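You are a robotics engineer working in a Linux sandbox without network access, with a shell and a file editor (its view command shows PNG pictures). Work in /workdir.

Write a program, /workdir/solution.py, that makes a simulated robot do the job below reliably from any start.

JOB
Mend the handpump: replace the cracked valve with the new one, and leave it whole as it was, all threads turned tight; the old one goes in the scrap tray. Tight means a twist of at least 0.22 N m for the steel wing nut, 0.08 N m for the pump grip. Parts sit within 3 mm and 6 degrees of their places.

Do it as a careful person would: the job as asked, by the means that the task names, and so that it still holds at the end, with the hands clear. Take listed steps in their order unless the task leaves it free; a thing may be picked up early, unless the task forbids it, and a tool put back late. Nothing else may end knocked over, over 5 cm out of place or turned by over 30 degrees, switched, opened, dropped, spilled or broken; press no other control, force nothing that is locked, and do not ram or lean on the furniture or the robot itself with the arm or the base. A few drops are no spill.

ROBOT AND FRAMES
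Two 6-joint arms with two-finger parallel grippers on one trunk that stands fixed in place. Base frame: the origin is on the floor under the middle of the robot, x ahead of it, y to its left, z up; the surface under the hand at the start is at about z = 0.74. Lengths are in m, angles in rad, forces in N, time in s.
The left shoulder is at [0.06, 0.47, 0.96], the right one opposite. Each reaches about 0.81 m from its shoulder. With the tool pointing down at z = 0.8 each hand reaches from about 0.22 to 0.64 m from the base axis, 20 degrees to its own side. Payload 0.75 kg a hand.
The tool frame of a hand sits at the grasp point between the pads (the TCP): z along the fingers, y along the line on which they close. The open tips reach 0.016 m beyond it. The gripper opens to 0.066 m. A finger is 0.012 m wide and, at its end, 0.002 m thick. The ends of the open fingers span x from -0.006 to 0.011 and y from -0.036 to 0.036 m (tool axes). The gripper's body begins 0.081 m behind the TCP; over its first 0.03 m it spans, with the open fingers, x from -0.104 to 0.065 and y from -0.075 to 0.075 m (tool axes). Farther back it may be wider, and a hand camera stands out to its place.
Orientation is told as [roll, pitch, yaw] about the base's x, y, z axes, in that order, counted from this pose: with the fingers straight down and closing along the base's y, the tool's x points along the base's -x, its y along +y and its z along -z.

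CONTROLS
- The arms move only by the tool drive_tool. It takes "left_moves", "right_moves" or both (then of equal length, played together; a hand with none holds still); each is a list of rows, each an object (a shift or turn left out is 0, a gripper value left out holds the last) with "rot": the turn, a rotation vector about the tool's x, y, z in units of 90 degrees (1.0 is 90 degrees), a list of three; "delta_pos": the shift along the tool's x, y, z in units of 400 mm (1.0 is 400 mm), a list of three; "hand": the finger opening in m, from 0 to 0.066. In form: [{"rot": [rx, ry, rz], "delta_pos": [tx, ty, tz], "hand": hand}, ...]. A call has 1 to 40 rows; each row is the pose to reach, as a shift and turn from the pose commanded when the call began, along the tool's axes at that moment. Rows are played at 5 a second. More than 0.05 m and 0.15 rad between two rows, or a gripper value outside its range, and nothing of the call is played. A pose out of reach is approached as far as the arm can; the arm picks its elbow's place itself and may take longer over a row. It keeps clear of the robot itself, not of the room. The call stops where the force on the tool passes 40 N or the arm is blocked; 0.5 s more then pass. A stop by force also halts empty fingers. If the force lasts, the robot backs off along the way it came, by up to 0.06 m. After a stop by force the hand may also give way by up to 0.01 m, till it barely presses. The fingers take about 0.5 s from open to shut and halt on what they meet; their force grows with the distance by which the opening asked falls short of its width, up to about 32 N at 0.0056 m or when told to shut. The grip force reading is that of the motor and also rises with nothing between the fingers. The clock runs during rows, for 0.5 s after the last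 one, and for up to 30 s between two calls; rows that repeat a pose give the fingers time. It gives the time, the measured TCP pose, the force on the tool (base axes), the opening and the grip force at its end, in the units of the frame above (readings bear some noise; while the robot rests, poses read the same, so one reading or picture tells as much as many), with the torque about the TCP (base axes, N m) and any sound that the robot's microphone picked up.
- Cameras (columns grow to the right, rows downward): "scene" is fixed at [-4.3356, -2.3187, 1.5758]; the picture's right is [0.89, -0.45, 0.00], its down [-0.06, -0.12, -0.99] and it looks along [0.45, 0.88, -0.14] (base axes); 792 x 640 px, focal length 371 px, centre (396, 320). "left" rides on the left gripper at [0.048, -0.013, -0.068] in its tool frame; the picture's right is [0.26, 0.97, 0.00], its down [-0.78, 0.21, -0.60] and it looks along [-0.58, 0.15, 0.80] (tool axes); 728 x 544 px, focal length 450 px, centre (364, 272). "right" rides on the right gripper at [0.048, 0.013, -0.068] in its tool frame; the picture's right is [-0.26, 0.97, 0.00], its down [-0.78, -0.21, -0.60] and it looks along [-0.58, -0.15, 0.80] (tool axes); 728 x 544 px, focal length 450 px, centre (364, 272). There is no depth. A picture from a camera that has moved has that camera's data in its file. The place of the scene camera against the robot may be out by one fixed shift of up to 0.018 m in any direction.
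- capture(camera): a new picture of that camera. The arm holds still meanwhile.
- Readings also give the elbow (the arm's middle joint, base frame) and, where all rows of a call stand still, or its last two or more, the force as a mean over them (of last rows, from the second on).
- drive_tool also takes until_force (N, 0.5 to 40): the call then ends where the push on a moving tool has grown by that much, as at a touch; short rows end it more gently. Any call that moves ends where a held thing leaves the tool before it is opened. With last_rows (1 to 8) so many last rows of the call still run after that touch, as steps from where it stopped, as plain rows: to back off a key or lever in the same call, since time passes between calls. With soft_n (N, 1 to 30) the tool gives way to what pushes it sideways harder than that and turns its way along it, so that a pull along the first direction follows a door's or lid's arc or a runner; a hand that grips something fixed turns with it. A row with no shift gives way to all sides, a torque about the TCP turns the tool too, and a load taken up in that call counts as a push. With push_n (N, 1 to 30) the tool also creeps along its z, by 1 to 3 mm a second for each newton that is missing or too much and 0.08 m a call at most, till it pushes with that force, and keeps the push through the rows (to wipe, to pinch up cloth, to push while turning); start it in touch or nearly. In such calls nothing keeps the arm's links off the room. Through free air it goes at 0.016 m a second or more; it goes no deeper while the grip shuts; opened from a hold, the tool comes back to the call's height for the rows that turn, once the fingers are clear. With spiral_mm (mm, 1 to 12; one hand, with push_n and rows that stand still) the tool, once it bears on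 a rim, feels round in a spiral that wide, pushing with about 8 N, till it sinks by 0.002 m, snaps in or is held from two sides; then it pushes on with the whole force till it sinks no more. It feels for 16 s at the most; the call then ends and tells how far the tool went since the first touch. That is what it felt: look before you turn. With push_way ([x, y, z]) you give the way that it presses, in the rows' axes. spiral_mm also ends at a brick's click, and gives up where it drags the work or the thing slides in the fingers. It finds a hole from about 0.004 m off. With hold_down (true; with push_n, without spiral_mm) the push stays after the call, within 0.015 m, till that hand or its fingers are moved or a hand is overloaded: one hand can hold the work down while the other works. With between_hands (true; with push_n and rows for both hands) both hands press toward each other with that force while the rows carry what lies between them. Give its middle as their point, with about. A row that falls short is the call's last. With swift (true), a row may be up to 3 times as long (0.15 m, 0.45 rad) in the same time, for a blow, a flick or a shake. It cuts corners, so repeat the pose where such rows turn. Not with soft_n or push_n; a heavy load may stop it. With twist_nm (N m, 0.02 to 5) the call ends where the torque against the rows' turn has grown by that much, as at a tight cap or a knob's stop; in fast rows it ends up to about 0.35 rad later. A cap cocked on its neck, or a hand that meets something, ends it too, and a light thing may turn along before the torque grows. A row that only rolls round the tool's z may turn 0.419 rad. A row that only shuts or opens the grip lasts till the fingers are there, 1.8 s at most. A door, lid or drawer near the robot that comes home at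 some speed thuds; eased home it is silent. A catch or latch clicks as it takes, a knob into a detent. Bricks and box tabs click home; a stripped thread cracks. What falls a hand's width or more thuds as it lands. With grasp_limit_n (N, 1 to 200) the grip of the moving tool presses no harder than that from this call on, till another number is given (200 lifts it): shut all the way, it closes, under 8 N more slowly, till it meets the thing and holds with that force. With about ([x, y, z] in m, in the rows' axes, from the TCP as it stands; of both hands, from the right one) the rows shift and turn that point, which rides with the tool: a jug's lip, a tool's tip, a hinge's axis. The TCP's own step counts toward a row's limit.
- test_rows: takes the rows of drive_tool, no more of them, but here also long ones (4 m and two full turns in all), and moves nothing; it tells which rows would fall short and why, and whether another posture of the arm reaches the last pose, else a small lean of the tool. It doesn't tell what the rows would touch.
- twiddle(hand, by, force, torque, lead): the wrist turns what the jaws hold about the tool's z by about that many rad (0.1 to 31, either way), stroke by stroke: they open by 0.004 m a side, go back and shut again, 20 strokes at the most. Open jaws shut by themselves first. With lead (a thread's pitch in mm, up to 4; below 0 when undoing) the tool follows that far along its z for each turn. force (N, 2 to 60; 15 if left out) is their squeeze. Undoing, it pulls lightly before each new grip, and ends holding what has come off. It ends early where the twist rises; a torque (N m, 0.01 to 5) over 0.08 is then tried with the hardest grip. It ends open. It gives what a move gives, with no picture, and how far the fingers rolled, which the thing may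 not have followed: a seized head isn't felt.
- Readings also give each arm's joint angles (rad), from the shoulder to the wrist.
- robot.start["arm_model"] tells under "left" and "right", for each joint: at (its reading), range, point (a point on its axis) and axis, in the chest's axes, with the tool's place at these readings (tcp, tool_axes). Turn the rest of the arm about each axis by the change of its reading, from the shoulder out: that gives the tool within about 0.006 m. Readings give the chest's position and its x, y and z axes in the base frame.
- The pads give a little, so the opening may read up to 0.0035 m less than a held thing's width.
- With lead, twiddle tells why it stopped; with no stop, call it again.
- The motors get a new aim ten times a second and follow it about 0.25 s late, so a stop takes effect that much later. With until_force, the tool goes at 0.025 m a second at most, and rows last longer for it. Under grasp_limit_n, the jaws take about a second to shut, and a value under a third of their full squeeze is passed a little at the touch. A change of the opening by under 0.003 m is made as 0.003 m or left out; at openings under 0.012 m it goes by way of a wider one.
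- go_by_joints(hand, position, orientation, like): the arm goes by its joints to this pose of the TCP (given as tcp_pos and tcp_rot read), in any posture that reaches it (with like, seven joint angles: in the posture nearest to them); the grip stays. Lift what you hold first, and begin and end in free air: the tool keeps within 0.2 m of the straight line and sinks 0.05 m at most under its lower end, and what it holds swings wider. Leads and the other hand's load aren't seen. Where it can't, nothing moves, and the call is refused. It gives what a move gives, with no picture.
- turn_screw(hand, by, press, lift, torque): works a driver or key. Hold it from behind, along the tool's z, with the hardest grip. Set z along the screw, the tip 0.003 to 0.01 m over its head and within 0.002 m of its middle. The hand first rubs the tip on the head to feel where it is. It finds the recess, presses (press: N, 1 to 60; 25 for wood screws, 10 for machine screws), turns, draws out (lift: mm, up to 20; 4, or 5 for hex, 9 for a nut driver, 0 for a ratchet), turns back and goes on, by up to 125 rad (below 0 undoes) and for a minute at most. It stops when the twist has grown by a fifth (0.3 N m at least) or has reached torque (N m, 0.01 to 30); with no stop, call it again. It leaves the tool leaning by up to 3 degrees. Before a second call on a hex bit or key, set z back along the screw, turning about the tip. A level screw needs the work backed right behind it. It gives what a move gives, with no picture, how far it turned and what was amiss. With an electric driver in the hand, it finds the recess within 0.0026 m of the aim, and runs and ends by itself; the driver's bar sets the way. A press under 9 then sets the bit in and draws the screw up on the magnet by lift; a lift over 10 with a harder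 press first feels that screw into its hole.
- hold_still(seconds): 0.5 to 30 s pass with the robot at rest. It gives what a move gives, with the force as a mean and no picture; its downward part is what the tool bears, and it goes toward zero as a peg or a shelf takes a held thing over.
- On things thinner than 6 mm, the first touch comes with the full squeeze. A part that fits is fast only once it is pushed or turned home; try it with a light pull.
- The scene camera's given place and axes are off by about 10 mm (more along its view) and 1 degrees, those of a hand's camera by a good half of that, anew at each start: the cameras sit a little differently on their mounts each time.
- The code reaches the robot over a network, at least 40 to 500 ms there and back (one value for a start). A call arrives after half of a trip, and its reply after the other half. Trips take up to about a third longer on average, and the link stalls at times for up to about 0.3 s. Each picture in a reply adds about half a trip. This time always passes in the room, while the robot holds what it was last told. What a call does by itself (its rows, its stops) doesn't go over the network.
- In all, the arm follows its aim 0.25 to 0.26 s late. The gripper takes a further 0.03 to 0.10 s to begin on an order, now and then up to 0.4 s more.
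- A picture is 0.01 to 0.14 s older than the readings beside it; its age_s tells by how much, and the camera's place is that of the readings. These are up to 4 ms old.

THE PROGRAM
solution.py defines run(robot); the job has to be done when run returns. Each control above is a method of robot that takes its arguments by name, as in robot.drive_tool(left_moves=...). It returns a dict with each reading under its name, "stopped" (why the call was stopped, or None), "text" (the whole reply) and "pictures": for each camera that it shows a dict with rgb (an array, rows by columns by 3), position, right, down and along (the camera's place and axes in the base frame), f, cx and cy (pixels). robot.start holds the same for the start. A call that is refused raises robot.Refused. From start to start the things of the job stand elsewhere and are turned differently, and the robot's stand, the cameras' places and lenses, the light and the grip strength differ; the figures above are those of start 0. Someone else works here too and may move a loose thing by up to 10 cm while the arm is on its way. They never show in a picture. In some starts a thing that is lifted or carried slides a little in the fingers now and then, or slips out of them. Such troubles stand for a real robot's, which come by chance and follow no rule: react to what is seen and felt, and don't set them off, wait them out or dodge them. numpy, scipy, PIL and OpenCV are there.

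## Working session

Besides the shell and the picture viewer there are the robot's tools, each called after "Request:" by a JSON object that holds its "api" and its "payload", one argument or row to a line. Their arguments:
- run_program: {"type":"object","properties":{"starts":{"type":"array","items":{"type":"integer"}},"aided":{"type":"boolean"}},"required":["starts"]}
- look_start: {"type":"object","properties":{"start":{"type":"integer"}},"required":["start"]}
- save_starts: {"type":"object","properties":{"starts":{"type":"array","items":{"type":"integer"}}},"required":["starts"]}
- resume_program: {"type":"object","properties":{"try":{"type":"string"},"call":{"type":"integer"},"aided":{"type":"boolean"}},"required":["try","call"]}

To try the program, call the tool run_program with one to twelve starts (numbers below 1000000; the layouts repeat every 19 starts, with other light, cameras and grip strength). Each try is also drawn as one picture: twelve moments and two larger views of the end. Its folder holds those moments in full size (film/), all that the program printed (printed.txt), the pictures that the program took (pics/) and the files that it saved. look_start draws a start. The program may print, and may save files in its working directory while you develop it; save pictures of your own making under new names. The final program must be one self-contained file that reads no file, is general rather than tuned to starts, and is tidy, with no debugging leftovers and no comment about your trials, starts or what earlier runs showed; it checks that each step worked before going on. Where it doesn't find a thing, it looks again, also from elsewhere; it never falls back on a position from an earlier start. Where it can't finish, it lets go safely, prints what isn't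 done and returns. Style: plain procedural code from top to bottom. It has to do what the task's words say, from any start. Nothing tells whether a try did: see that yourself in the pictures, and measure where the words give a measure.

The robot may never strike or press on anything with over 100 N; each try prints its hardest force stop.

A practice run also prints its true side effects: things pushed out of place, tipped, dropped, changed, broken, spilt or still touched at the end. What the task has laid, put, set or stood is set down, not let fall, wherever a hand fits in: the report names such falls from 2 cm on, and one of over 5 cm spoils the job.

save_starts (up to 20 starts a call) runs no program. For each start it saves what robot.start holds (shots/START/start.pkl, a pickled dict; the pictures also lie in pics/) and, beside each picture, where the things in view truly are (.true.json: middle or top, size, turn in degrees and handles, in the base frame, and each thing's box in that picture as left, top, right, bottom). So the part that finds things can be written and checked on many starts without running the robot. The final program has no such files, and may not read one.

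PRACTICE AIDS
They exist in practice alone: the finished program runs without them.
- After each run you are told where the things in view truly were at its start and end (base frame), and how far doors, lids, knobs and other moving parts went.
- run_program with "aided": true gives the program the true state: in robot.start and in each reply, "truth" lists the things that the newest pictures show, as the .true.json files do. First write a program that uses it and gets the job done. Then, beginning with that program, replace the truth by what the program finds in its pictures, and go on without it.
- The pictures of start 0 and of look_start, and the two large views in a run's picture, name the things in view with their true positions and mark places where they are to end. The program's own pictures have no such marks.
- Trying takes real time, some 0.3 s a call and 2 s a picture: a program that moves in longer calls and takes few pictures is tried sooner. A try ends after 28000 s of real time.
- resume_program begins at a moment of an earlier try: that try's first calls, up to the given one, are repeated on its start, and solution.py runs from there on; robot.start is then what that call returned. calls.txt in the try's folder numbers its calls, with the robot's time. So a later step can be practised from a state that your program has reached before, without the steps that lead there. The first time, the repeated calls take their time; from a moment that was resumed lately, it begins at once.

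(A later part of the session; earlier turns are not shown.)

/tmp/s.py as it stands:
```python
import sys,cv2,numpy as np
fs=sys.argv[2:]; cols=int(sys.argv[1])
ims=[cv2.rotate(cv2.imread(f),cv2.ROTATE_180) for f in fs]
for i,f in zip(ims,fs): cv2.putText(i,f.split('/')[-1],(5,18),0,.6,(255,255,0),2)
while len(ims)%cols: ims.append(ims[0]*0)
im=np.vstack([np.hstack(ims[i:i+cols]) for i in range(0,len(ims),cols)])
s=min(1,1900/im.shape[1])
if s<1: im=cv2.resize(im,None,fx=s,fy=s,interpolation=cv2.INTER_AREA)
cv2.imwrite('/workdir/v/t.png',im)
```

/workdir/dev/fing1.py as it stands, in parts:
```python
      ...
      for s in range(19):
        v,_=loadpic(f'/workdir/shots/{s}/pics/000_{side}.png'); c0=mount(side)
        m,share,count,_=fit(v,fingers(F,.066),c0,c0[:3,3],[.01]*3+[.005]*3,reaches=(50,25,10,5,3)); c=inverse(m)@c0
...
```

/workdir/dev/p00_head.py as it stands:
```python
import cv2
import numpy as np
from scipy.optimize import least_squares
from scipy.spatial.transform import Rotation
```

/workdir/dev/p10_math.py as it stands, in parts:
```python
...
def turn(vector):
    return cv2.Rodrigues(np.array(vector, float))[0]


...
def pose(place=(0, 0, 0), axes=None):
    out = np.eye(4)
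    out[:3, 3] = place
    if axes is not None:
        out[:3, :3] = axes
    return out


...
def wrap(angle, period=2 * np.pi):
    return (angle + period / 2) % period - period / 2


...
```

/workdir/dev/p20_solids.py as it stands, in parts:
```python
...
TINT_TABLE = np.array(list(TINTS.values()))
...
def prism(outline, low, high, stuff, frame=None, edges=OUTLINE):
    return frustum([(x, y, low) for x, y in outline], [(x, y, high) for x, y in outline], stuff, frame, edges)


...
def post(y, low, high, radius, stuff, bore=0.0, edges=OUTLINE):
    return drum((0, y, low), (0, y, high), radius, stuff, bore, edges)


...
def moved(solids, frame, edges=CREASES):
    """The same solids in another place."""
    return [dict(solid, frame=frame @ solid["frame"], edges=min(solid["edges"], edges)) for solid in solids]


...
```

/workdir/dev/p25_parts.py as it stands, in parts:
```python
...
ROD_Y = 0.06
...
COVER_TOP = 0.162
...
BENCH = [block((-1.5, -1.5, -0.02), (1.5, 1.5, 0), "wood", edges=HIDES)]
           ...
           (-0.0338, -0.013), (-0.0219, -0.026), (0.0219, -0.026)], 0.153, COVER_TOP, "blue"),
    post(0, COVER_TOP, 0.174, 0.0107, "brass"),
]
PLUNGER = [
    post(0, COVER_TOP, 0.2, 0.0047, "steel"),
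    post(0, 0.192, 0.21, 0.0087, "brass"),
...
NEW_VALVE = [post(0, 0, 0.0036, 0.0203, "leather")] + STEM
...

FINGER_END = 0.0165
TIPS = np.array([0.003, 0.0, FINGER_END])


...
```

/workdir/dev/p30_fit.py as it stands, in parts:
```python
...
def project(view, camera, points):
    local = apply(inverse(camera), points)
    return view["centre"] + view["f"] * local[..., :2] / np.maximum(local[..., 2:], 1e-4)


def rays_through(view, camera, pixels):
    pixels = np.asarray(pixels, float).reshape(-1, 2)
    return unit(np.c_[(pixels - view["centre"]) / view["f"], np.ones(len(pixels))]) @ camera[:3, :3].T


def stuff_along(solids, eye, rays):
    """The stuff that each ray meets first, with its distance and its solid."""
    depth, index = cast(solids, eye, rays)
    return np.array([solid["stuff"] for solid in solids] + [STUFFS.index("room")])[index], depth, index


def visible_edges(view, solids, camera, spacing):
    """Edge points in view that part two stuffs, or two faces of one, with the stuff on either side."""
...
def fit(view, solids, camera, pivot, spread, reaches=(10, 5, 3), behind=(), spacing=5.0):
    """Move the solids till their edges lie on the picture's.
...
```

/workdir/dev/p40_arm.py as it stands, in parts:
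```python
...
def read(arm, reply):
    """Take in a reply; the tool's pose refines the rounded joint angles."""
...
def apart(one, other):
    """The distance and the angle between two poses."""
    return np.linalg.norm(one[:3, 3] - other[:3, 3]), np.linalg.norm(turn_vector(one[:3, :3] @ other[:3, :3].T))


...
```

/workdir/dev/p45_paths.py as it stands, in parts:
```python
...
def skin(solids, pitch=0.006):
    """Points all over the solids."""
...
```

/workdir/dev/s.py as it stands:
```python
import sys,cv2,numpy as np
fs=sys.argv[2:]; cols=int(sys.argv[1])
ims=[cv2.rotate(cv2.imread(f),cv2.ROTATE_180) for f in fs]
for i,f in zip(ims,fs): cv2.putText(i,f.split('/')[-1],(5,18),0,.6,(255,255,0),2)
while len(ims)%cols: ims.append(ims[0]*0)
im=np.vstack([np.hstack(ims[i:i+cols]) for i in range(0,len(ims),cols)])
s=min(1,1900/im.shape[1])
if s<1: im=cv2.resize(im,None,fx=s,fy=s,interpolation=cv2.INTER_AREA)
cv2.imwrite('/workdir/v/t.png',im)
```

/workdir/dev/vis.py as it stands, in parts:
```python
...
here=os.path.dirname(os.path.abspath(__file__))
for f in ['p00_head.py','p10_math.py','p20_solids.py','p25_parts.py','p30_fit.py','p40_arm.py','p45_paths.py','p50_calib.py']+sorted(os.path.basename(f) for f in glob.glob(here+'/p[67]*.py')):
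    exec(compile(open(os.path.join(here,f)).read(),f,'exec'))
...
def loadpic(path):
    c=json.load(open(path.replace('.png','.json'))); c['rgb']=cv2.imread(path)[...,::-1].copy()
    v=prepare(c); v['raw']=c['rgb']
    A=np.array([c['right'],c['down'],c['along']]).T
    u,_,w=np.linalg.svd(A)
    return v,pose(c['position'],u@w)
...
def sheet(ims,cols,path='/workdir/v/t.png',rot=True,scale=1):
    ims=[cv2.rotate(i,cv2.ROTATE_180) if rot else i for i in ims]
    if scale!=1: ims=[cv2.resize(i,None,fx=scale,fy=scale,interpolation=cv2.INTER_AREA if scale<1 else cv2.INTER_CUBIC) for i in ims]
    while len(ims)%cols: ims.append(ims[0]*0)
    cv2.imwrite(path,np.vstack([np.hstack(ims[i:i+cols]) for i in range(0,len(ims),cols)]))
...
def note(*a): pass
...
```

View /workdir/v/t.png

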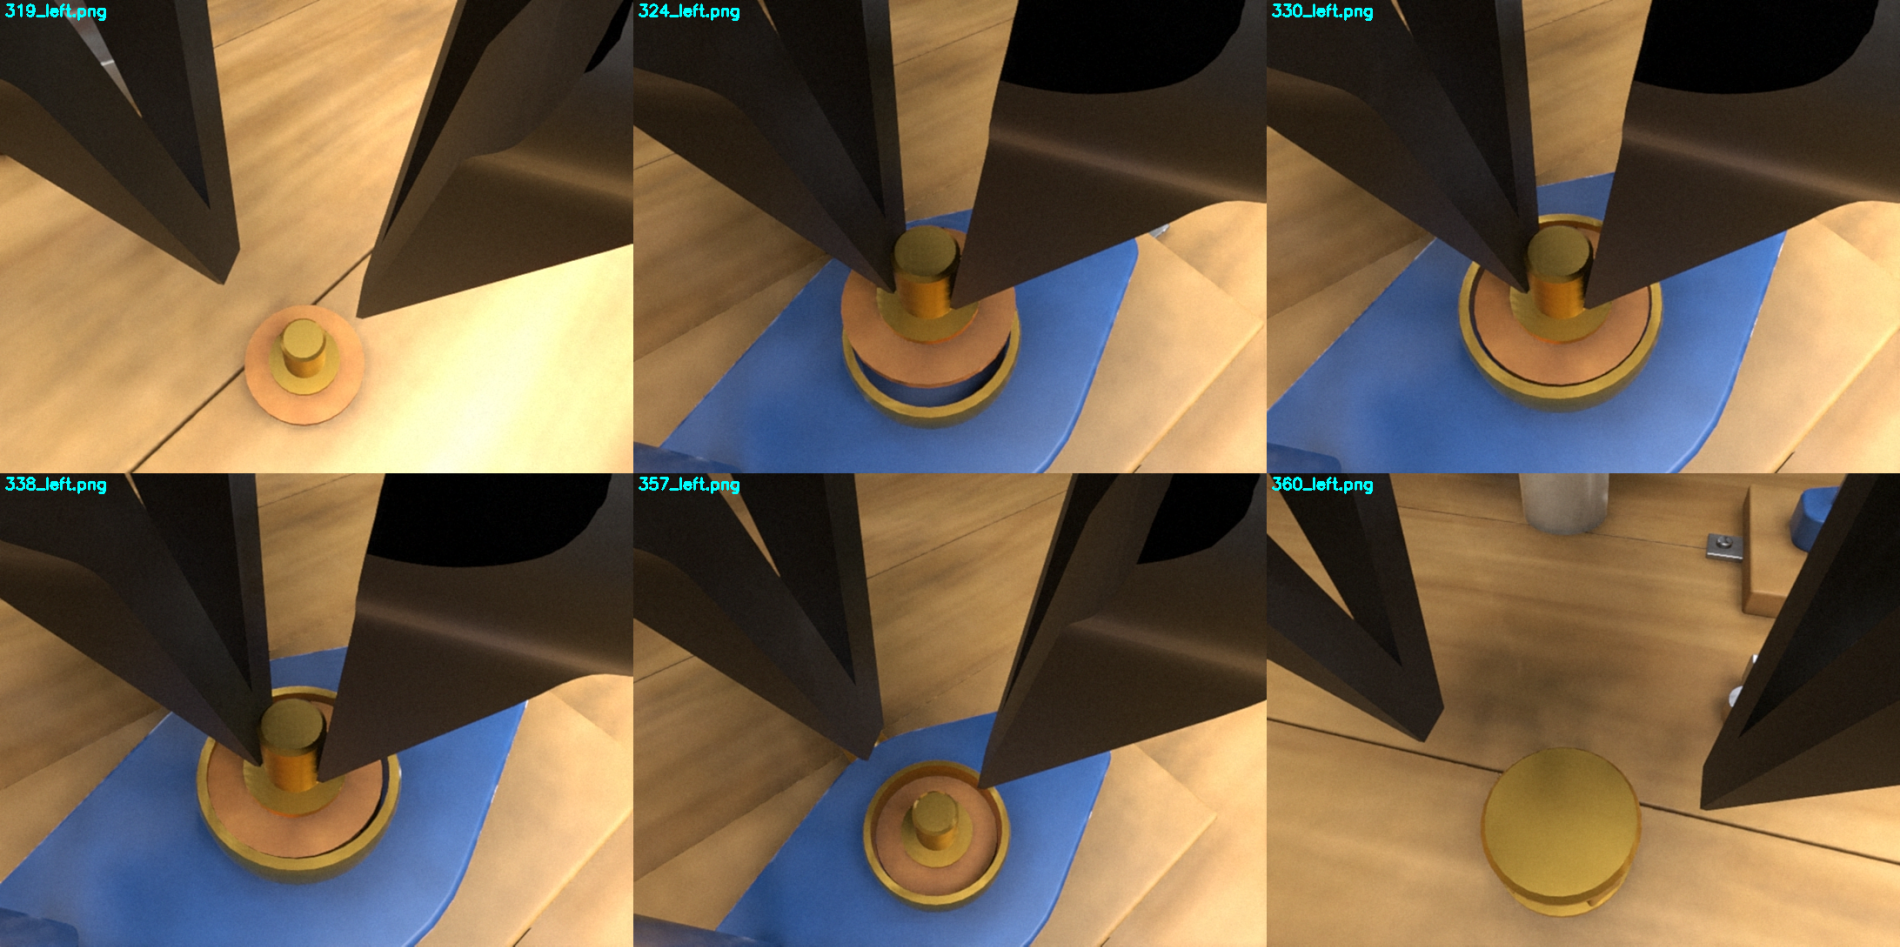

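```bash
cd /workdir/runs/017_start4; sed -n '/^def run/,$p' solution.py | cut -c1-200; sed 's/ T=\[.*//' log.txt | grep -v "new valve\|nut" | cut -c1-150 | head -70; cd pics; python /workdir/dev/s.py 4 $(ls *.png | tail -8)
```

```text
def run(robot):
    L=load_arm(robot,'/workdir/runs/016_start4/L.pkl'); anchor(L)
    def side(x,y,z,az,back=0):
        ax=tool_axes(np.radians(az),np.radians(75))
        return pose(np.array([x,y,z])-ax[:,2]*.005-back*np.array([np.cos(np.radians(az)),np.sin(np.radians(az)),0]),ax)
    for z in (.26,.1,.06): note(joints_for(L,side(0.02,.22,z,-60)),joints_for(L,side(0.02,.22,z,-60,.1)))
    glide(L,side(0.02,.22,.26,-60),.015)
    glide(L,side(0.02,.22,.075,-60),.015)
    truth(L,['pump','spout'])
    glide(L,side(0.02,.22,.059,-60),.003)
    L['load']=0
    glide(L,side(0.02,.22,.059,-60),.003)
    truth(L,['pump','spout'])
    set_grip(L,OPEN)
    truth(L,['pump','spout'])
    glide(L,side(0.02,.22,.062,-60,.05),.008)
    truth(L,['pump','spout'])
    glide(L,side(0.02,.22,.07,-60,.11),.015)
    truth(L,['pump','spout'])
    glide(L,side(0.02,.22,.28,-60,.13),.03)
    travel(L,watching(L,np.array([0.02,.22,.1]),tool_axes(-.2,.2),.27),1.3)
    truth(L)
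    travel(L,watching(L,np.array([0,0,.05]),tool_axes(-.2,.3),.25),1.3)
    truth(L)
    travel(L,watching(L,np.array([0,0,.05]),tool_axes(0,.6),.17),1.3)
    truth(L,['cage','valve'])
    travel(L,watching(L,np.array([0,0,.05]),tool_axes(0,.3),.15),1.3)
    truth(L,['cage','valve'])
    travel(L,watching(L,np.array([0,0,.05]),tool_axes(0,-.45),.22),1.3)
    truth(L,['cage','valve'])
    save_arm(L,'L.pkl')
[-0.6   0.38  1.78  1.41  1.46 -2.21] [-0.83  0.42  1.7   1.28  1.65 -2.24]
[-0.6   0.74  1.8   1.46  1.37 -2.59] [-0.83  0.78  1.72  1.27  1.51 -2.59]
[-0.6   0.86  1.76  1.48  1.36 -2.67] [-0.83  0.88  1.68  1.27  1.49 -2.65]
   . l t=334.3 n=16 p=[ 16.22 223.67 259.9 ] gap=56.5 F=[-3.6 -3.3 -6.7]
   . l t=337.9 n=14 p=[ 15.5  223.43  76.96] gap=56.5 F=[-2.8 -1.6 -4.6]
picture 1 (truth)
      TRUTH pump barrel [0.509, 0.519, 0.8] yaw -71.0 tilt 1 [0.754, 0.845] [0.058, 0.058, 0.09]
      TRUTH spout head [0.488, 0.511, 0.856] yaw -69.0 tilt 1 [0.837, 0.874] [0.142, 0.114, 0.035]
      TRUTH pump cover [0.506, 0.517, 0.883] yaw -73.0 tilt 1 [0.872, 0.895] [0.148, 0.068, 0.021]
      TRUTH pump grip [0.506, 0.517, 0.911] yaw -71.0 tilt 1 [0.893, 0.928] [0.022, 0.09, 0.033]
   . l t=340.5 n=7 p=[ 17.87 225.09  62.44] gap=56.5 F=[-1.2 -1.3 -3. ]
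   . l t=341.6 n=2 p=[ 18.13 225.21  62.18] gap=56.5 F=[-1.3  1.8  1.9]
picture 2 (truth)
      TRUTH pump barrel [0.511, 0.52, 0.785] yaw -70.0 tilt 0 [0.74, 0.83] [0.058, 0.058, 0.09]
      TRUTH spout head [0.491, 0.512, 0.841] yaw -69.0 tilt 0 [0.823, 0.859] [0.142, 0.114, 0.035]
      TRUTH pump cover [0.508, 0.519, 0.869] yaw -73.0 tilt 0 [0.858, 0.879] [0.148, 0.068, 0.021]
      TRUTH pump grip [0.507, 0.518, 0.896] yaw -70.0 tilt 2 [0.878, 0.914] [0.022, 0.09, 0.033]
   . l t=343.0 n=2 p=[ 17.93 224.96  60.68] gap=66.0 F=[-0.3  1.7  0.2]
picture 3 (truth)
      TRUTH pump barrel [0.511, 0.521, 0.785] yaw -70.0 tilt 0 [0.74, 0.83] [0.058, 0.058, 0.09]
      TRUTH spout head [0.49, 0.512, 0.84] yaw -68.0 tilt 0 [0.823, 0.858] [0.142, 0.114, 0.035]
      TRUTH pump cover [0.508, 0.519, 0.868] yaw -73.0 tilt 0 [0.858, 0.879] [0.148, 0.068, 0.021]
      TRUTH pump grip [0.507, 0.518, 0.896] yaw -70.0 tilt 2 [0.878, 0.914] [0.022, 0.09, 0.033]
   . l t=345.6 n=8 p=[ -7.79 266.98  62.92] gap=66.0 F=[-1.7 -2.2  1.7]
picture 4 (truth)
      TRUTH pump barrel [0.511, 0.521, 0.785] yaw -70.0 tilt 0 [0.74, 0.83] [0.058, 0.058, 0.09]
      TRUTH spout head [0.49, 0.512, 0.84] yaw -68.0 tilt 0 [0.823, 0.858] [0.142, 0.114, 0.035]
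      TRUTH pump cover [0.508, 0.519, 0.868] yaw -73.0 tilt 0 [0.858, 0.879] [0.148, 0.068, 0.021]
      TRUTH pump grip [0.507, 0.518, 0.896] yaw -70.0 tilt 2 [0.878, 0.914] [0.022, 0.09, 0.033]
   . l t=347.9 n=6 p=[-37.05 318.64  71.62] gap=66.0 F=[-2.1 -2.2  2. ]
picture 5 (truth)
      TRUTH pump barrel [0.511, 0.521, 0.785] yaw -70.0 tilt 0 [0.74, 0.83] [0.058, 0.058, 0.09]
      TRUTH spout head [0.49, 0.512, 0.84] yaw -68.0 tilt 0 [0.823, 0.858] [0.142, 0.114, 0.035]
      TRUTH pump cover [0.508, 0.519, 0.868] yaw -73.0 tilt 0 [0.858, 0.879] [0.148, 0.068, 0.021]
      TRUTH pump grip [0.507, 0.518, 0.896] yaw -70.0 tilt 2 [0.878, 0.914] [0.022, 0.09, 0.033]
   . l t=350.7 n=9 p=[-46.89 337.08 279.59] gap=66.0 F=[ 0.6  0.  -2.1]
   . l t=355.7 n=21 p=[-121.55  224.92  234.18] gap=66.0 F=[2.8 1.1 0.3]
picture 6 (truth)
      TRUTH valve cage [0.49, 0.3, 0.794] yaw -90.0 tilt 0 [0.78, 0.809] [0.048, 0.048, 0.029]
      TRUTH pump barrel [0.511, 0.521, 0.785] yaw -70.0 tilt 0 [0.74, 0.83] [0.058, 0.058, 0.09]
      TRUTH spout head [0.49, 0.512, 0.84] yaw -68.0 tilt 0 [0.823, 0.858] [0.142, 0.114, 0.035]
      TRUTH pump cover [0.508, 0.519, 0.868] yaw -73.0 tilt 0 [0.858, 0.879] [0.148, 0.068, 0.021]
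      TRUTH pump grip [0.507, 0.518, 0.896] yaw -70.0 tilt 2 [0.878, 0.914] [0.022, 0.09, 0.033]
      TRUTH cracked valve [0.49, 0.3, 0.786] yaw -90.0 tilt 0 [0.775, 0.798] [0.041, 0.041, 0.023]
      TRUTH crusher crank [0.539, -0.512, 0.773] yaw -2.0 tilt 0 [0.74, 0.806] [0.122, 0.029, 0.066]
   . l t=358.7 n=10 p=[-138.94    6.83  156.1 ] gap=66.0 F=[0.  0.9 1.9]
picture 7 (truth)
      TRUTH valve cage [0.49, 0.3, 0.794] yaw -90.0 tilt 0 [0.78, 0.809] [0.048, 0.048, 0.029]
      TRUTH pump barrel [0.511, 0.521, 0.785] yaw -70.0 tilt 0 [0.74, 0.83] [0.058, 0.058, 0.09]
      TRUTH spout head [0.49, 0.512, 0.84] yaw -68.0 tilt 0 [0.823, 0.858] [0.142, 0.114, 0.035]
      TRUTH pump cover [0.508, 0.519, 0.868] yaw -73.0 tilt 0 [0.858, 0.879] [0.148, 0.068, 0.021]
      TRUTH pump grip [0.507, 0.518, 0.896] yaw -70.0 tilt 2 [0.878, 0.914] [0.022, 0.09, 0.033]
      TRUTH cracked valve [0.49, 0.3, 0.786] yaw -90.0 tilt 0 [0.775, 0.798] [0.041, 0.041, 0.023]
      TRUTH scrap tray [0.534, 0.034, 0.755] yaw 171.0 tilt 0 [0.74, 0.77] [0.13, 0.1, 0.03]
      TRUTH crusher crank [0.539, -0.512, 0.773] yaw -2.0 tilt 0 [0.74, 0.806] [0.122, 0.029, 0.066]
   . l t=361.6 n=9 p=[-88.18  -8.96  83.48] gap=66.0 F=[ 0.9 -0.3  1.2]
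picture 8 (truth)
      TRUTH valve cage [0.49, 0.3, 0.794] yaw -90.0 tilt 0 [0.78, 0.809] [0.048, 0.048, 0.029]
      TRUTH cracked valve [0.49, 0.3, 0.786] yaw -90.0 tilt 0 [0.775, 0.798] [0.041, 0.041, 0.023]
   . l t=364.2 n=8 p=[-58.09  -7.33  95.89] gap=66.0 F=[-2.8  0.8 -0.1]
picture 9 (truth)
      TRUTH valve cage [0.49, 0.3, 0.794] yaw -90.0 tilt 0 [0.78, 0.809] [0.048, 0.048, 0.029]
      TRUTH cracked valve [0.49, 0.3, 0.786] yaw -90.0 tilt 0 [0.775, 0.798] [0.041, 0.041, 0.023]
   . l t=367.3 n=10 p=[-23.34 -16.35 191.6 ] gap=66.0 F=[-5.8  1.5 -0.5]
picture 10 (truth)
      TRUTH valve cage [0.49, 0.3, 0.794] yaw -90.0 tilt 0 [0.78, 0.809] [0.048, 0.048, 0.029]
```

View /workdir/v/t.png

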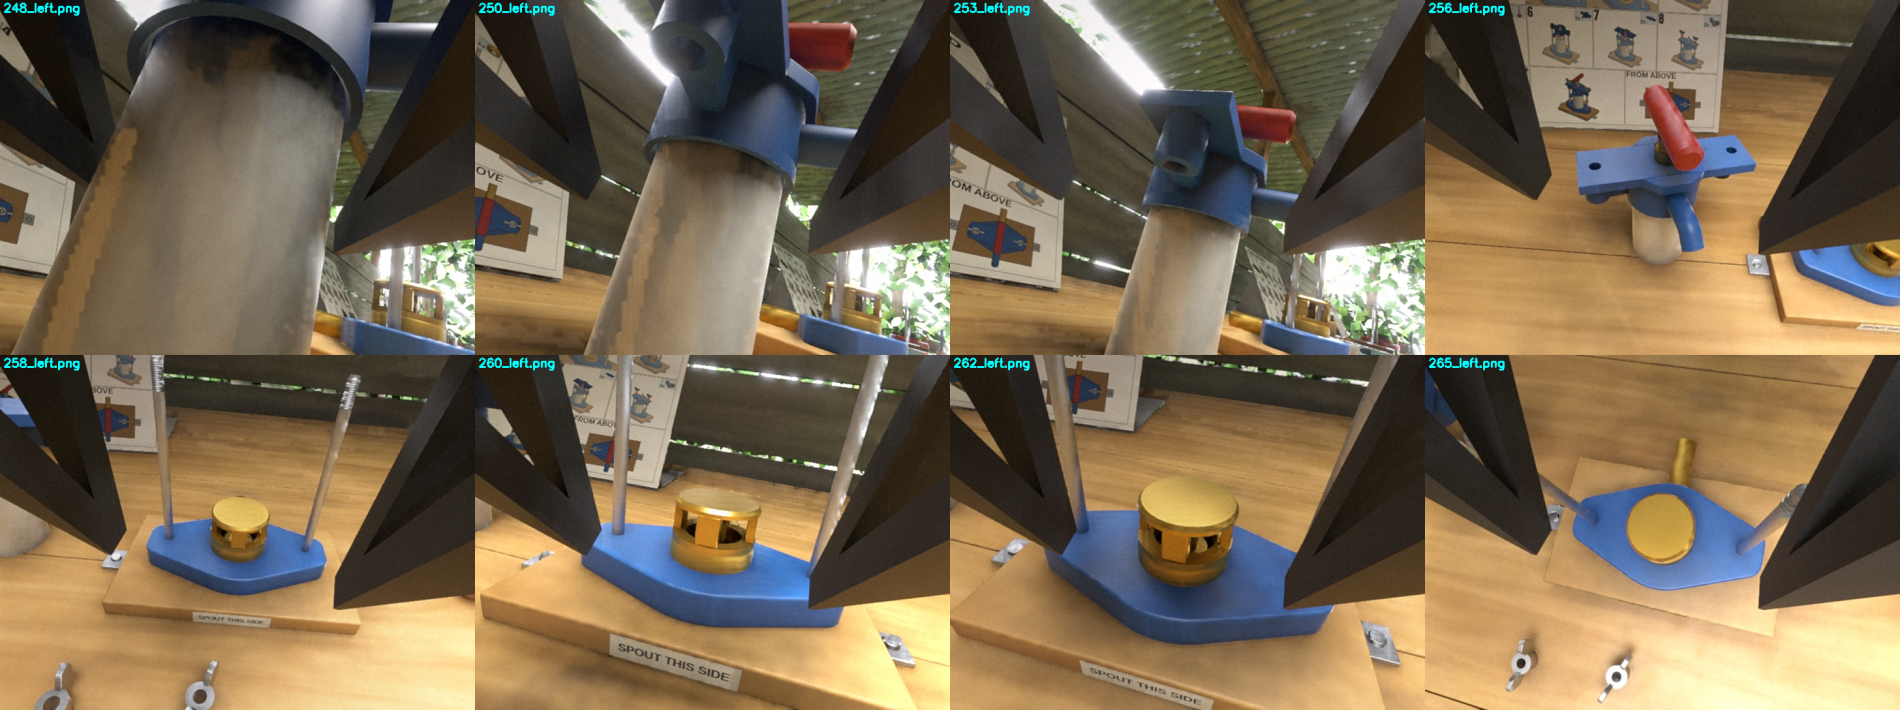

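```bash
cd /workdir/dev; cat > m6.py <<'E'
from vis import *
ims=[]
for f in sorted(glob.glob('/workdir/shots/*/pics/*_left.png')+glob.glob('/workdir/shots/*/pics/*_right.png')):
    T=json.load(open(f.replace('.png','.true.json')))
    T=T if isinstance(T,list) else T.get('things',T)
    for t in T:
        if t['name']=='scrap tray':
            im=cv2.imread(f); b=np.array(t['box']); c=((b[:2]+b[2:])/2).astype(int); w=130
            im=cv2.copyMakeBorder(im,w,w,w,w,0)[c[1]:c[1]+2*w,c[0]:c[0]+2*w]
            if im.shape[:2]==(2*w,2*w): ims.append(im)
print(len(ims),t); sheet(ims[:21],7)
E
python m6.py; ls /workdir/shots
```

```text
0
1
10
11
12
13
14
15
16
17
18
2
3
4
5
6
7
8
9Traceback (most recent call last):
  File "/workdir/dev/m6.py", line 8, in <module>
    im=cv2.imread(f); b=np.array(t['box']); c=((b[:2]+b[2:])/2).astype(int); w=130
                                 ~^^^^^^^
KeyError: 'box'
```

View /workdir/v/t.png

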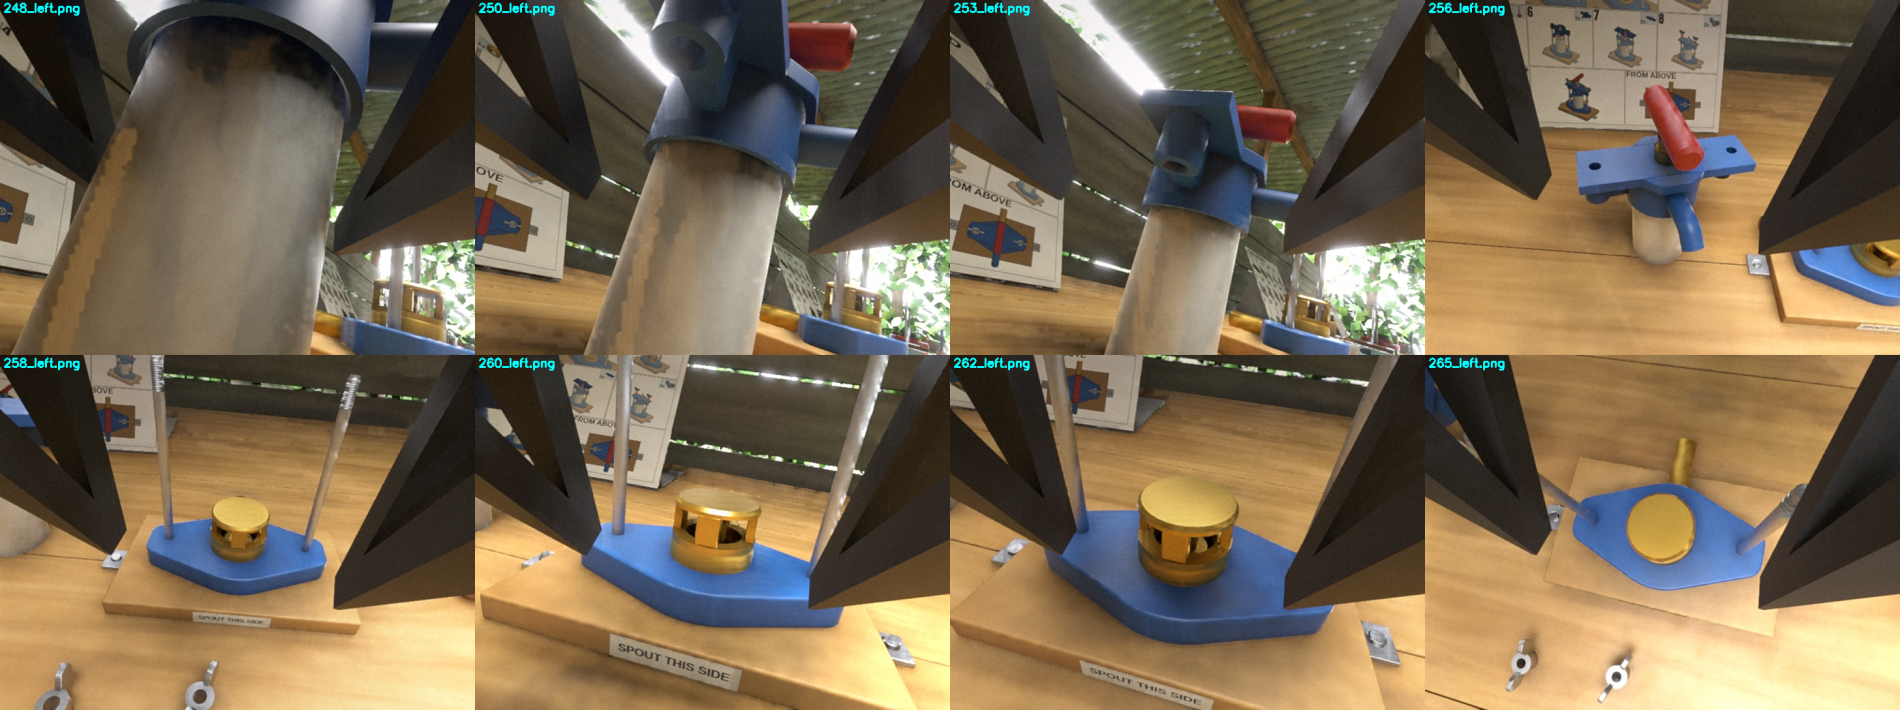

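```bash
cd /workdir/dev; python -c "
import json;print(json.load(open('/workdir/shots/0/pics/000_right.true.json')))" | cut -c1-900; sed -i "s/b=np.array(t\['box'\])/b=np.array([v for k,v in t.items() if 'box' in k][0])/" m6.py; python m6.py
```

```text
{'time_s': 0.0, 'things': [{'name': 'new valve', 'centre': [0.357, -0.06, 0.751], 'size': [0.041, 0.041, 0.023], 'yaw': -46.0, 'tilt': 0, 'foot_top_z': [0.74, 0.763], 'box': [395, 110, 441, 156]}, {'name': 'pump barrel', 'centre': [0.49, 0.1, 0.82], 'size': [0.058, 0.058, 0.09], 'yaw': -90.0, 'tilt': 0, 'foot_top_z': [0.775, 0.865]}, {'name': 'pump cover', 'centre': [0.49, 0.1, 0.903], 'size': [0.148, 0.068, 0.021], 'yaw': -90.0, 'tilt': 0, 'foot_top_z': [0.893, 0.914], 'box': [598, 321, 606, 351]}, {'name': 'steel wing nut', 'centre': [0.49, 0.04, 0.913], 'size': [0.042, 0.018, 0.022], 'yaw': -90.0, 'tilt': 0, 'foot_top_z': [0.902, 0.923], 'box': [601, 335, 616, 355]}, {'name': 'scrap', 'top': [0.63, -0.2, 0.744], 'size': [0.124, 0.094], 'yaw': -90.0}]}Traceback (most recent call last):
  File "/workdir/dev/m6.py", line 8, in <module>
    im=cv2.imread(f); b=np.array([v for k,v in t.items() if 'box' in k][0]); c=((b[:2]+b[2:])/2).astype(int); w=130
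                                 ~~~~~~~~~~~~~~~~~~~~~~~~~~~~~~~~~~~~~~^^^
IndexError: list index out of range
```

View /workdir/v/t.png

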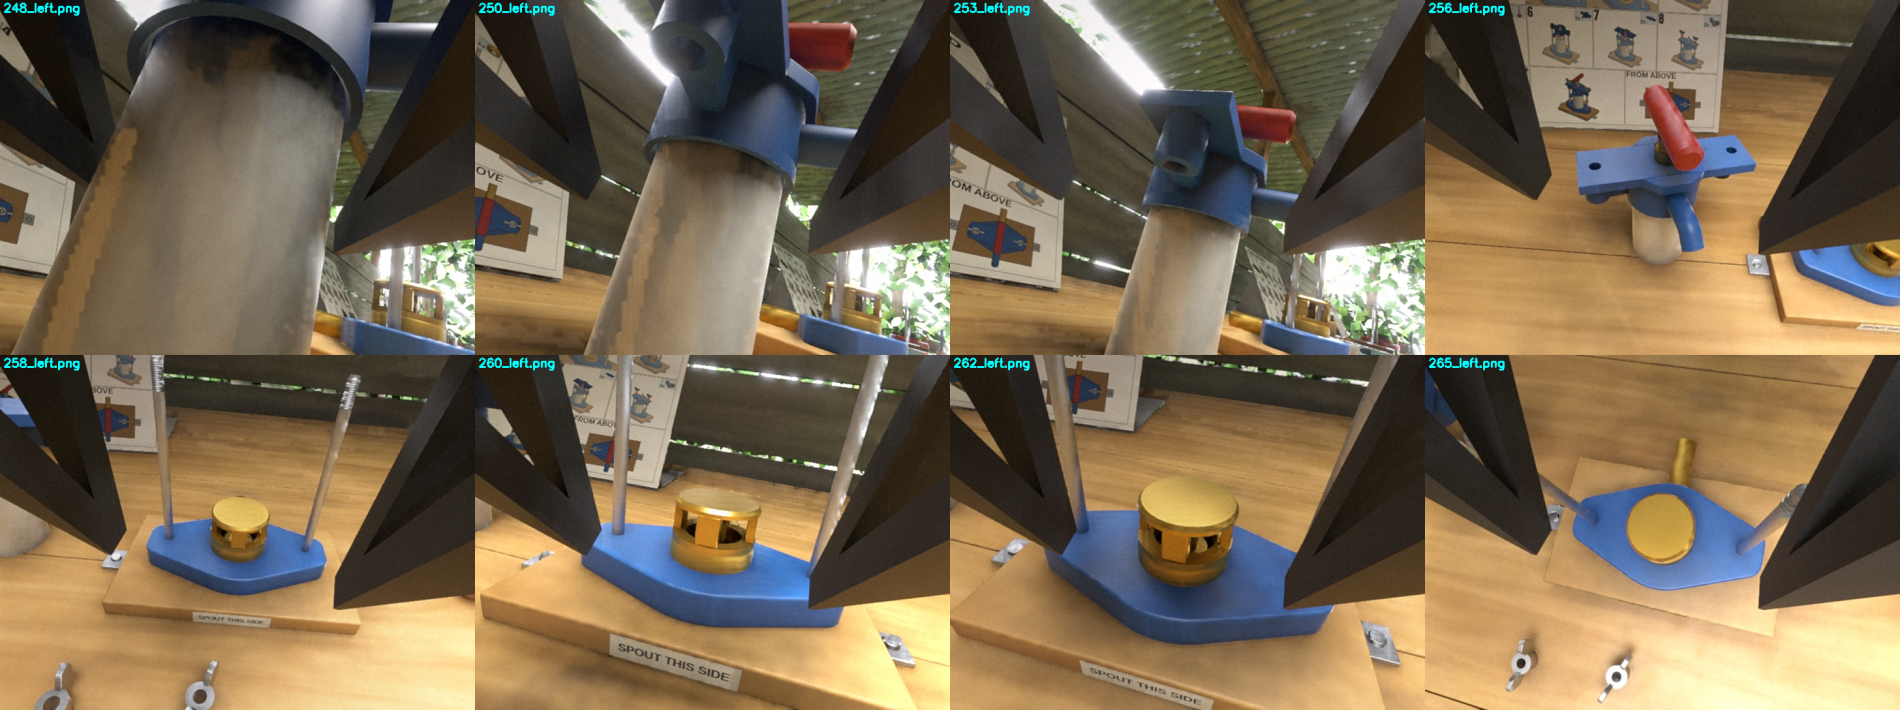

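```bash
cd /workdir/dev; cat > m6.py <<'E'
from vis import *
ims=[]
for f in sorted(glob.glob('/workdir/shots/*/pics/*_left.png')+glob.glob('/workdir/shots/*/pics/*_right.png')):
    for t in json.load(open(f.replace('.png','.true.json')))['things']:
        if t['name'] in('scrap tray',) and 'box' in t:
            im=cv2.imread(f); b=np.array(t['box']); c=((b[:2]+b[2:])/2).astype(int); w=130
            im=cv2.copyMakeBorder(im,w,w,w,w,0)[c[1]:c[1]+2*w,c[0]:c[0]+2*w]
            if im.shape[:2]==(2*w,2*w): ims.append(im); print(f,t['centre'],t['yaw'])
print(len(ims)); sheet(ims[:14],7)
E
python m6.py
```

```text
/workdir/shots/1/pics/000_left.png [0.507, -0.151, 0.755] 131.0
/workdir/shots/1/pics/000_right.png [0.507, -0.151, 0.755] 131.0
/workdir/shots/17/pics/000_left.png [0.545, -0.089, 0.755] 177.0
/workdir/shots/17/pics/000_right.png [0.545, -0.089, 0.755] 177.0
/workdir/shots/2/pics/000_left.png [0.505, -0.087, 0.755] 25.0
/workdir/shots/2/pics/000_right.png [0.505, -0.087, 0.755] 25.0
/workdir/shots/8/pics/000_right.png [0.56, -0.052, 0.755] 28.0
7
```

View /workdir/v/t.png

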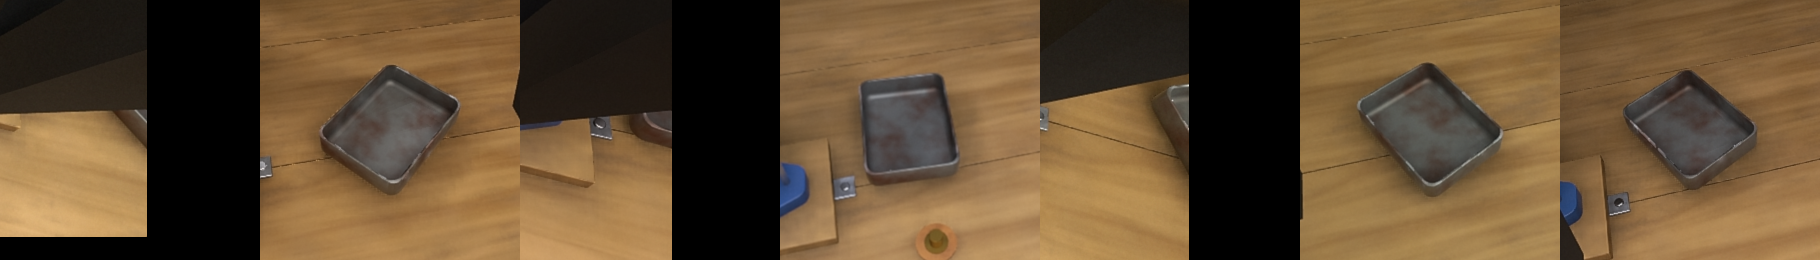

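```bash
cd /workdir/dev; python - <<'E'
s=open('p25_parts.py').read()
s=s.replace('''

FINGER_END = ''','''RIM = np.array([(0.065, -0.044), (0.065, 0.044), (0.059, 0.05), (-0.059, 0.05),
                (-0.065, 0.044), (-0.065, -0.044), (-0.059, -0.05), (0.059, -0.05)])
TRAY_FLOOR = 0.004
TRAY = [prism(RIM, 0, TRAY_FLOOR, "steel")] + [prism([a, b, 0.95 * b, 0.95 * a], TRAY_FLOOR, 0.03, "steel")
                                               for a, b in zip(RIM, np.roll(RIM, -1, axis=0))]

FINGER_END = ''',1)
s=s.replace('''    post(0, COVER_TOP, 0.174, 0.0107, "brass"),
''','''    post(0, COVER_TOP, 0.174, 0.0107, "brass"),
    post(ROD_Y, 0.161, COVER_TOP + 0.0001, 0.0053, "black"),
    post(-ROD_Y, 0.161, COVER_TOP + 0.0001, 0.0053, "black"),
''')
open('p25_parts.py','w').write(s)
s=open('p30_fit.py').read()
s+='''def stuff_map(view, solids, camera, cell):
    """The stuff that the solids show in each square cell of the picture."""
    columns, rows = view["size"] // cell
    grid = np.dstack(np.meshgrid(np.arange(columns), np.arange(rows)))
    rays = rays_through(view, camera, (grid + 0.5) * cell - 0.5)
    return stuff_along(solids, camera[:3, 3], rays)[0].reshape(rows, columns)


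def edge_maps(view, usable):
    """For eight directions, how clear an edge across that direction lies near each pixel."""
    light = cv2.GaussianBlur(np.log(view["rgb"] + 12), (0, 0), 0.9)
    dx, dy = cv2.Sobel(light, cv2.CV_32F, 1, 0) / 8, cv2.Sobel(light, cv2.CV_32F, 0, 1) / 8
    xx, xy, yy = (dx * dx).sum(2), (dx * dy).sum(2), (dy * dy).sum(2)
    strength = np.clip((np.sqrt(np.hypot(xx - yy, 2 * xy)) - 0.012) / 0.03, 0, 1) * usable
    way = np.arctan2(2 * xy, xx - yy) / 2
    maps = np.array([cv2.dilate((strength * np.clip(1.5 - 2.6 * np.abs(wrap(way - k * np.pi / 8, np.pi)), 0, 1))
                                .astype(np.float32), np.ones((4, 4), np.uint8)) for k in range(8)])
    return maps - 0.4 * maps.mean(0)


def likely_places(view, solids, camera, rests, middle, radius, usable):
    """Poses near the middle, level shifts of the given rests, at which the picture shows the solids' edges."""
    maps, found = edge_maps(view, usable), []
    distance = np.linalg.norm(camera[:3, 3] - [*middle[:2], rests[0][2, 3]])
    patch = min(0.2 * distance, 2 * radius)
    fine = np.linspace(-patch / 2, patch / 2, 2 + int(patch * view["f"] / distance / 3.5))
    shifts = np.c_[np.dstack(np.meshgrid(fine, fine)).reshape(-1, 2), np.zeros(len(fine) ** 2)]
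    coarse = patch * np.arange(-np.ceil(radius / patch - 0.5), np.ceil(radius / patch - 0.5) + 1)
    for centre in np.dstack(np.meshgrid(middle[0] + coarse, middle[1] + coarse)).reshape(-1, 2):
        pixel = project(view, camera, [*centre, rests[0][2, 3]])
        if np.linalg.norm(centre - middle[:2]) > radius + patch / 2 or (pixel < 0).any() or (pixel > view["size"]).any():
            continue
        for rest in rests:
            at = pose([*centre, 0]) @ rest
            points, _, normals, _, _ = visible_edges(view, moved(solids, at) + BENCH, camera, 5.0)
            if len(points) < 20:
                continue
            some = np.linspace(0, len(points) - 1, min(len(points), 70)).astype(int)
            ways = np.round(np.arctan2(normals[some, 1], normals[some, 0]) * 8 / np.pi).astype(int) % 8
            pixels = np.clip(project(view, camera, points[some] + shifts[:, None]) + 1, 0, view["size"] - 1).astype(int)
            scores = maps[ways, pixels[..., 1], pixels[..., 0]].mean(1)
            found.append((scores.max(), pose(shifts[scores.argmax()]) @ at))
    places = []
    for score, at in sorted(found, key=lambda item: -item[0]):
        if score > 0.2 and all(apart(at, other)[0] > 0.008 or apart(at, other)[1] > 0.5 for _, other in places):
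            places.append((score, at))
    note("likely", [(round(float(s), 2), np.round(a[:2, 3], 3)) for s, a in places[:4]])  #dev
    return [at for _, at in places[:4]]


def tint_miss(view, solids, camera, behind):
    """How far the colours in the picture are from those of the solids, at the worst."""
    pixels = project(view, camera, skin(solids, 0.004))
    pixels = pixels[((pixels > 0) & (pixels < view["size"] - 1)).all(1)]
    stuffs, _, index = stuff_along(solids + behind, camera[:3, 3], rays_through(view, camera, pixels))
    tints = view["tint"][pixels[:, 1].astype(int), pixels[:, 0].astype(int), 0]
    misses = [0.0]
    for stuff in set(stuffs[index < len(solids)]):
        here = (stuffs == stuff) & (index < len(solids))
        if here.mean() > 0.15:
            misses.append(abs(np.median(tints[here]) - TINT_TABLE[stuff, 0]))
    return max(misses)


'''
open('p30_fit.py','w').write(s)
E
cat > m7.py <<'E'
from vis import *
import time
for s in range(19):
  for side in ('left','right'):
    f=f'/workdir/shots/{s}/pics/000_{side}.png'; v,c=loadpic(f); c=pose([0,0,-.74])@c
    T={t['name']:t for t in json.load(open(f.replace('.png','.true.json')))['things']}
    usable=cv2.erode((v['tint'][...,2]>np.log(150)).astype(np.uint8),np.ones((1,1)))*0+1
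    for name,S,rests in (('new valve',NEW_VALVE,[np.eye(4)]),('scrap tray',TRAY,[pose(axes=turn([0,0,a])) for a in np.arange(0,np.pi,np.pi/30)])):
        if name=='scrap tray' and s not in (0,1,2,5,8,17): continue
        t0=time.time()
        out=[]
        for at in likely_places(v,S,c,rests,np.array([.47,-.0]),.3,usable):
            m,share,count,_=fit(v,moved(S,at),c,at[:3,3],[.03,.03,.2,.005,.005,.005],(6,4,3),BENCH,3)
            at=m@at; px=project(v,c,at[:3,3]); b=T.get(name,{}).get('box')
            hit=b is not None and b[0]<px[0]<b[2] and b[1]<px[1]<b[3]
            out.append(f"{'*' if hit else ' '}{share:.2f}/{count}/{tint_miss(v,moved(S,at),c,BENCH):.2f}")
        print(s,side,name,T.get(name,{}).get('box'),out,f'{time.time()-t0:.1f}s')
E
python m7.py
```

```text
0 left new valve None [] 0.2s
0 left scrap tray None [] 0.2s
0 right new valve [395, 110, 441, 156] ['*0.91/90/0.03', ' 0.25/15/0.23', ' 0.32/23/0.32', ' 0.19/14/0.10'] 0.5s
0 right scrap tray None [' 0.67/94/0.08', ' 0.00/0/0.08', ' 0.70/98/0.08', ' 0.15/17/0.26'] 34.7s
1 left new valve [252, 55, 296, 101] ['*0.99/97/0.08', ' 0.35/26/0.22', ' 0.39/12/0.32', ' 0.12/9/0.65'] 0.5s
1 left scrap tray [0, 88, 35, 127] [' 0.69/93/0.03', ' 0.34/70/0.26', ' 0.24/38/0.20', ' 0.51/87/0.08'] 34.2s
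1 right new valve [621, 19, 679, 75] ['*0.88/77/0.02', ' 0.29/23/0.10', ' 0.39/30/0.38', ' 0.25/22/0.28'] 0.7s
1 right scrap tray [276, 178, 418, 308] ['*0.51/131/0.11', ' 0.78/97/0.06', ' 0.00/0/0.26', ' 0.05/6/0.25'] 53.1s
2 left new valve None [' 0.26/20/0.23', ' 0.25/20/0.16', ' 0.16/11/0.35', ' 0.17/15/0.27'] 0.5s
2 left scrap tray [0, 117, 38, 208] [' 0.28/64/0.17', ' 0.34/62/0.22', ' 0.21/34/0.18', ' 0.66/139/0.14'] 22.9s
2 right new valve [583, 0, 619, 8] [' 0.28/25/0.28', ' 0.10/8/0.29', ' 0.06/5/0.30', ' 0.08/5/0.12'] 0.8s
2 right scrap tray [343, 191, 489, 326] ['*0.71/96/0.05', '*0.56/124/0.05', ' 0.00/0/0.04', '*0.64/89/0.05'] 50.9s
3 left new valve [245, 38, 288, 84] ['*0.93/89/0.04', ' 0.12/6/0.53', ' 0.33/25/0.44', ' 0.19/15/0.28'] 0.5s
3 right new valve [625, 16, 682, 72] ['*0.91/79/0.02', ' 0.36/30/0.23', ' 0.43/35/0.23', ' 0.24/18/0.24'] 0.8s
4 left new valve None [' 0.32/26/0.38', ' 0.09/6/0.28', ' 0.15/10/0.31', ' 0.18/14/0.63'] 0.4s
4 right new valve None [' 0.32/20/0.33', ' 0.17/11/0.33', ' 0.14/11/0.16', ' 0.16/12/0.26'] 0.4s
5 left new valve None [' 0.47/36/0.50', ' 0.08/6/0.65', ' 0.17/10/0.18', ' 0.19/15/0.39'] 0.5s
5 left scrap tray None [' 0.17/7/0.00', ' 0.12/5/0.00', ' 0.11/13/0.20', ' 0.00/0/0.20'] 14.0s
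5 right new valve None [' 0.00/0/0.13', ' 0.15/11/0.38', ' 0.00/0/0.37'] 0.3s
5 right scrap tray None [' 0.00/0/0.02', ' 0.62/113/0.01', ' 0.00/0/0.01', ' 0.50/76/0.02'] 5.7s
6 left new valve None [' 0.44/34/0.41', ' 0.32/25/0.47', ' 0.43/32/0.11', ' 0.19/13/0.23'] 0.6s
6 right new valve [468, 283, 504, 314] ['*0.85/69/0.04', ' 0.03/2/0.30', ' 0.06/4/0.31', ' 0.17/12/0.29'] 0.8s
7 left new valve [5, 0, 60, 55] [' 0.38/31/0.39', ' 0.24/20/0.17', ' 0.07/3/0.52', ' 0.10/9/0.58'] 0.6s
7 right new valve [365, 147, 405, 186] ['*0.90/83/0.03', ' 0.21/15/0.21', ' 0.22/18/0.28', ' 0.29/19/0.20'] 0.6s
8 left new valve None [' 0.24/21/0.71', ' 0.21/14/0.59', ' 0.16/14/0.16', ' 0.24/7/0.29'] 0.4s
8 left scrap tray None [' 0.35/33/0.17', ' 0.03/3/0.17', ' 0.05/11/0.01', ' 0.22/38/0.01'] 6.7s
8 right new valve [585, 35, 635, 88] ['*0.89/85/0.06', ' 0.25/18/0.35', ' 0.25/18/0.24', ' 0.19/12/0.14'] 0.7s
8 right scrap tray [343, 251, 477, 371] ['*0.73/83/0.04', ' 0.19/29/0.22', '*0.53/82/0.04', ' 0.16/22/0.22'] 44.9s
9 left new valve [28, 14, 79, 65] ['*0.91/71/0.04', ' 0.51/38/0.42', ' 0.34/26/0.13', ' 0.11/9/0.61'] 0.5s
9 right new valve [371, 105, 414, 148] ['*0.92/94/0.05', ' 0.30/24/0.37', ' 0.06/5/0.58', ' 0.20/16/0.45'] 0.7s
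10 left new valve [261, 72, 304, 116] ['*0.93/87/0.06', ' 0.43/33/0.42', ' 0.32/24/0.49', ' 0.17/11/0.27'] 0.5s
10 right new valve [577, 67, 625, 115] ['*0.77/72/0.03', ' 0.23/17/0.35', ' 0.12/8/0.54', ' 0.25/18/0.22'] 0.7s
11 left new valve [150, 35, 202, 89] ['*0.88/85/0.07', ' 0.23/19/0.12', ' 0.41/32/0.44', ' 0.25/20/0.19'] 0.6s
11 right new valve [529, 64, 579, 113] ['*0.84/81/0.09', ' 0.24/19/0.33', ' 0.22/15/0.40', ' 0.26/19/0.29'] 0.5s
12 left new valve None [] 0.1s
12 right new valve [357, 166, 398, 205] ['*0.92/89/0.05', ' 0.18/13/0.14', ' 0.07/3/0.28', ' 0.24/14/0.26'] 0.6s
13 left new valve None [] 0.2s
13 right new valve [345, 156, 384, 194] ['*0.92/86/0.03', ' 0.13/8/0.46', ' 0.38/29/0.21', ' 0.35/24/0.35'] 0.6s
14 left new valve None [] 0.1s
14 right new valve [368, 192, 409, 230] ['*0.82/75/0.01', ' 0.42/31/0.37', ' 0.23/19/0.15', ' 0.38/27/0.25'] 0.5s
15 left new valve None [' 0.53/41/0.38', ' 0.27/21/0.04', ' 0.09/8/0.58', ' 0.28/18/0.15'] 0.4s
15 right new valve [525, 0, 579, 47] [' 0.15/11/0.30', ' 0.11/7/0.28', ' 0.09/7/0.31', ' 0.08/4/0.30'] 0.5s
16 left new valve None [' 0.46/37/0.37', ' 0.13/8/0.23', ' 0.34/22/0.42', ' 0.47/8/0.10'] 0.4s
16 right new valve [355, 130, 396, 170] ['*0.90/74/0.03', ' 0.40/32/0.28', ' 0.15/12/0.55', ' 0.24/19/0.31'] 0.5s
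17 left new valve None [' 0.51/41/0.44', ' 0.09/8/0.63', ' 0.28/15/0.15', ' 0.25/16/0.31'] 0.4s
17 left scrap tray [0, 119, 44, 157] [' 0.30/42/0.04', ' 0.20/33/0.07', ' 0.20/32/0.07', ' 0.26/52/0.07'] 21.4s
17 right new valve [367, 140, 408, 181] ['*0.90/83/0.08', ' 0.39/27/0.41', ' 0.28/22/0.38', ' 0.31/24/0.21'] 0.5s
17 right scrap tray [364, 218, 465, 331] ['*0.91/113/0.01', '*0.93/115/0.01', '*0.39/59/0.03', ' 0.05/12/0.19'] 39.5s
18 left new valve [42, 106, 93, 151] ['*0.87/72/0.04', ' 0.45/36/0.40', ' 0.35/27/0.17', ' 0.35/28/0.54'] 0.4s
18 right new valve [422, 166, 465, 206] ['*0.88/84/0.03', ' 0.36/24/0.22', ' 0.21/15/0.25', ' 0.52/33/0.24'] 0.5s
```

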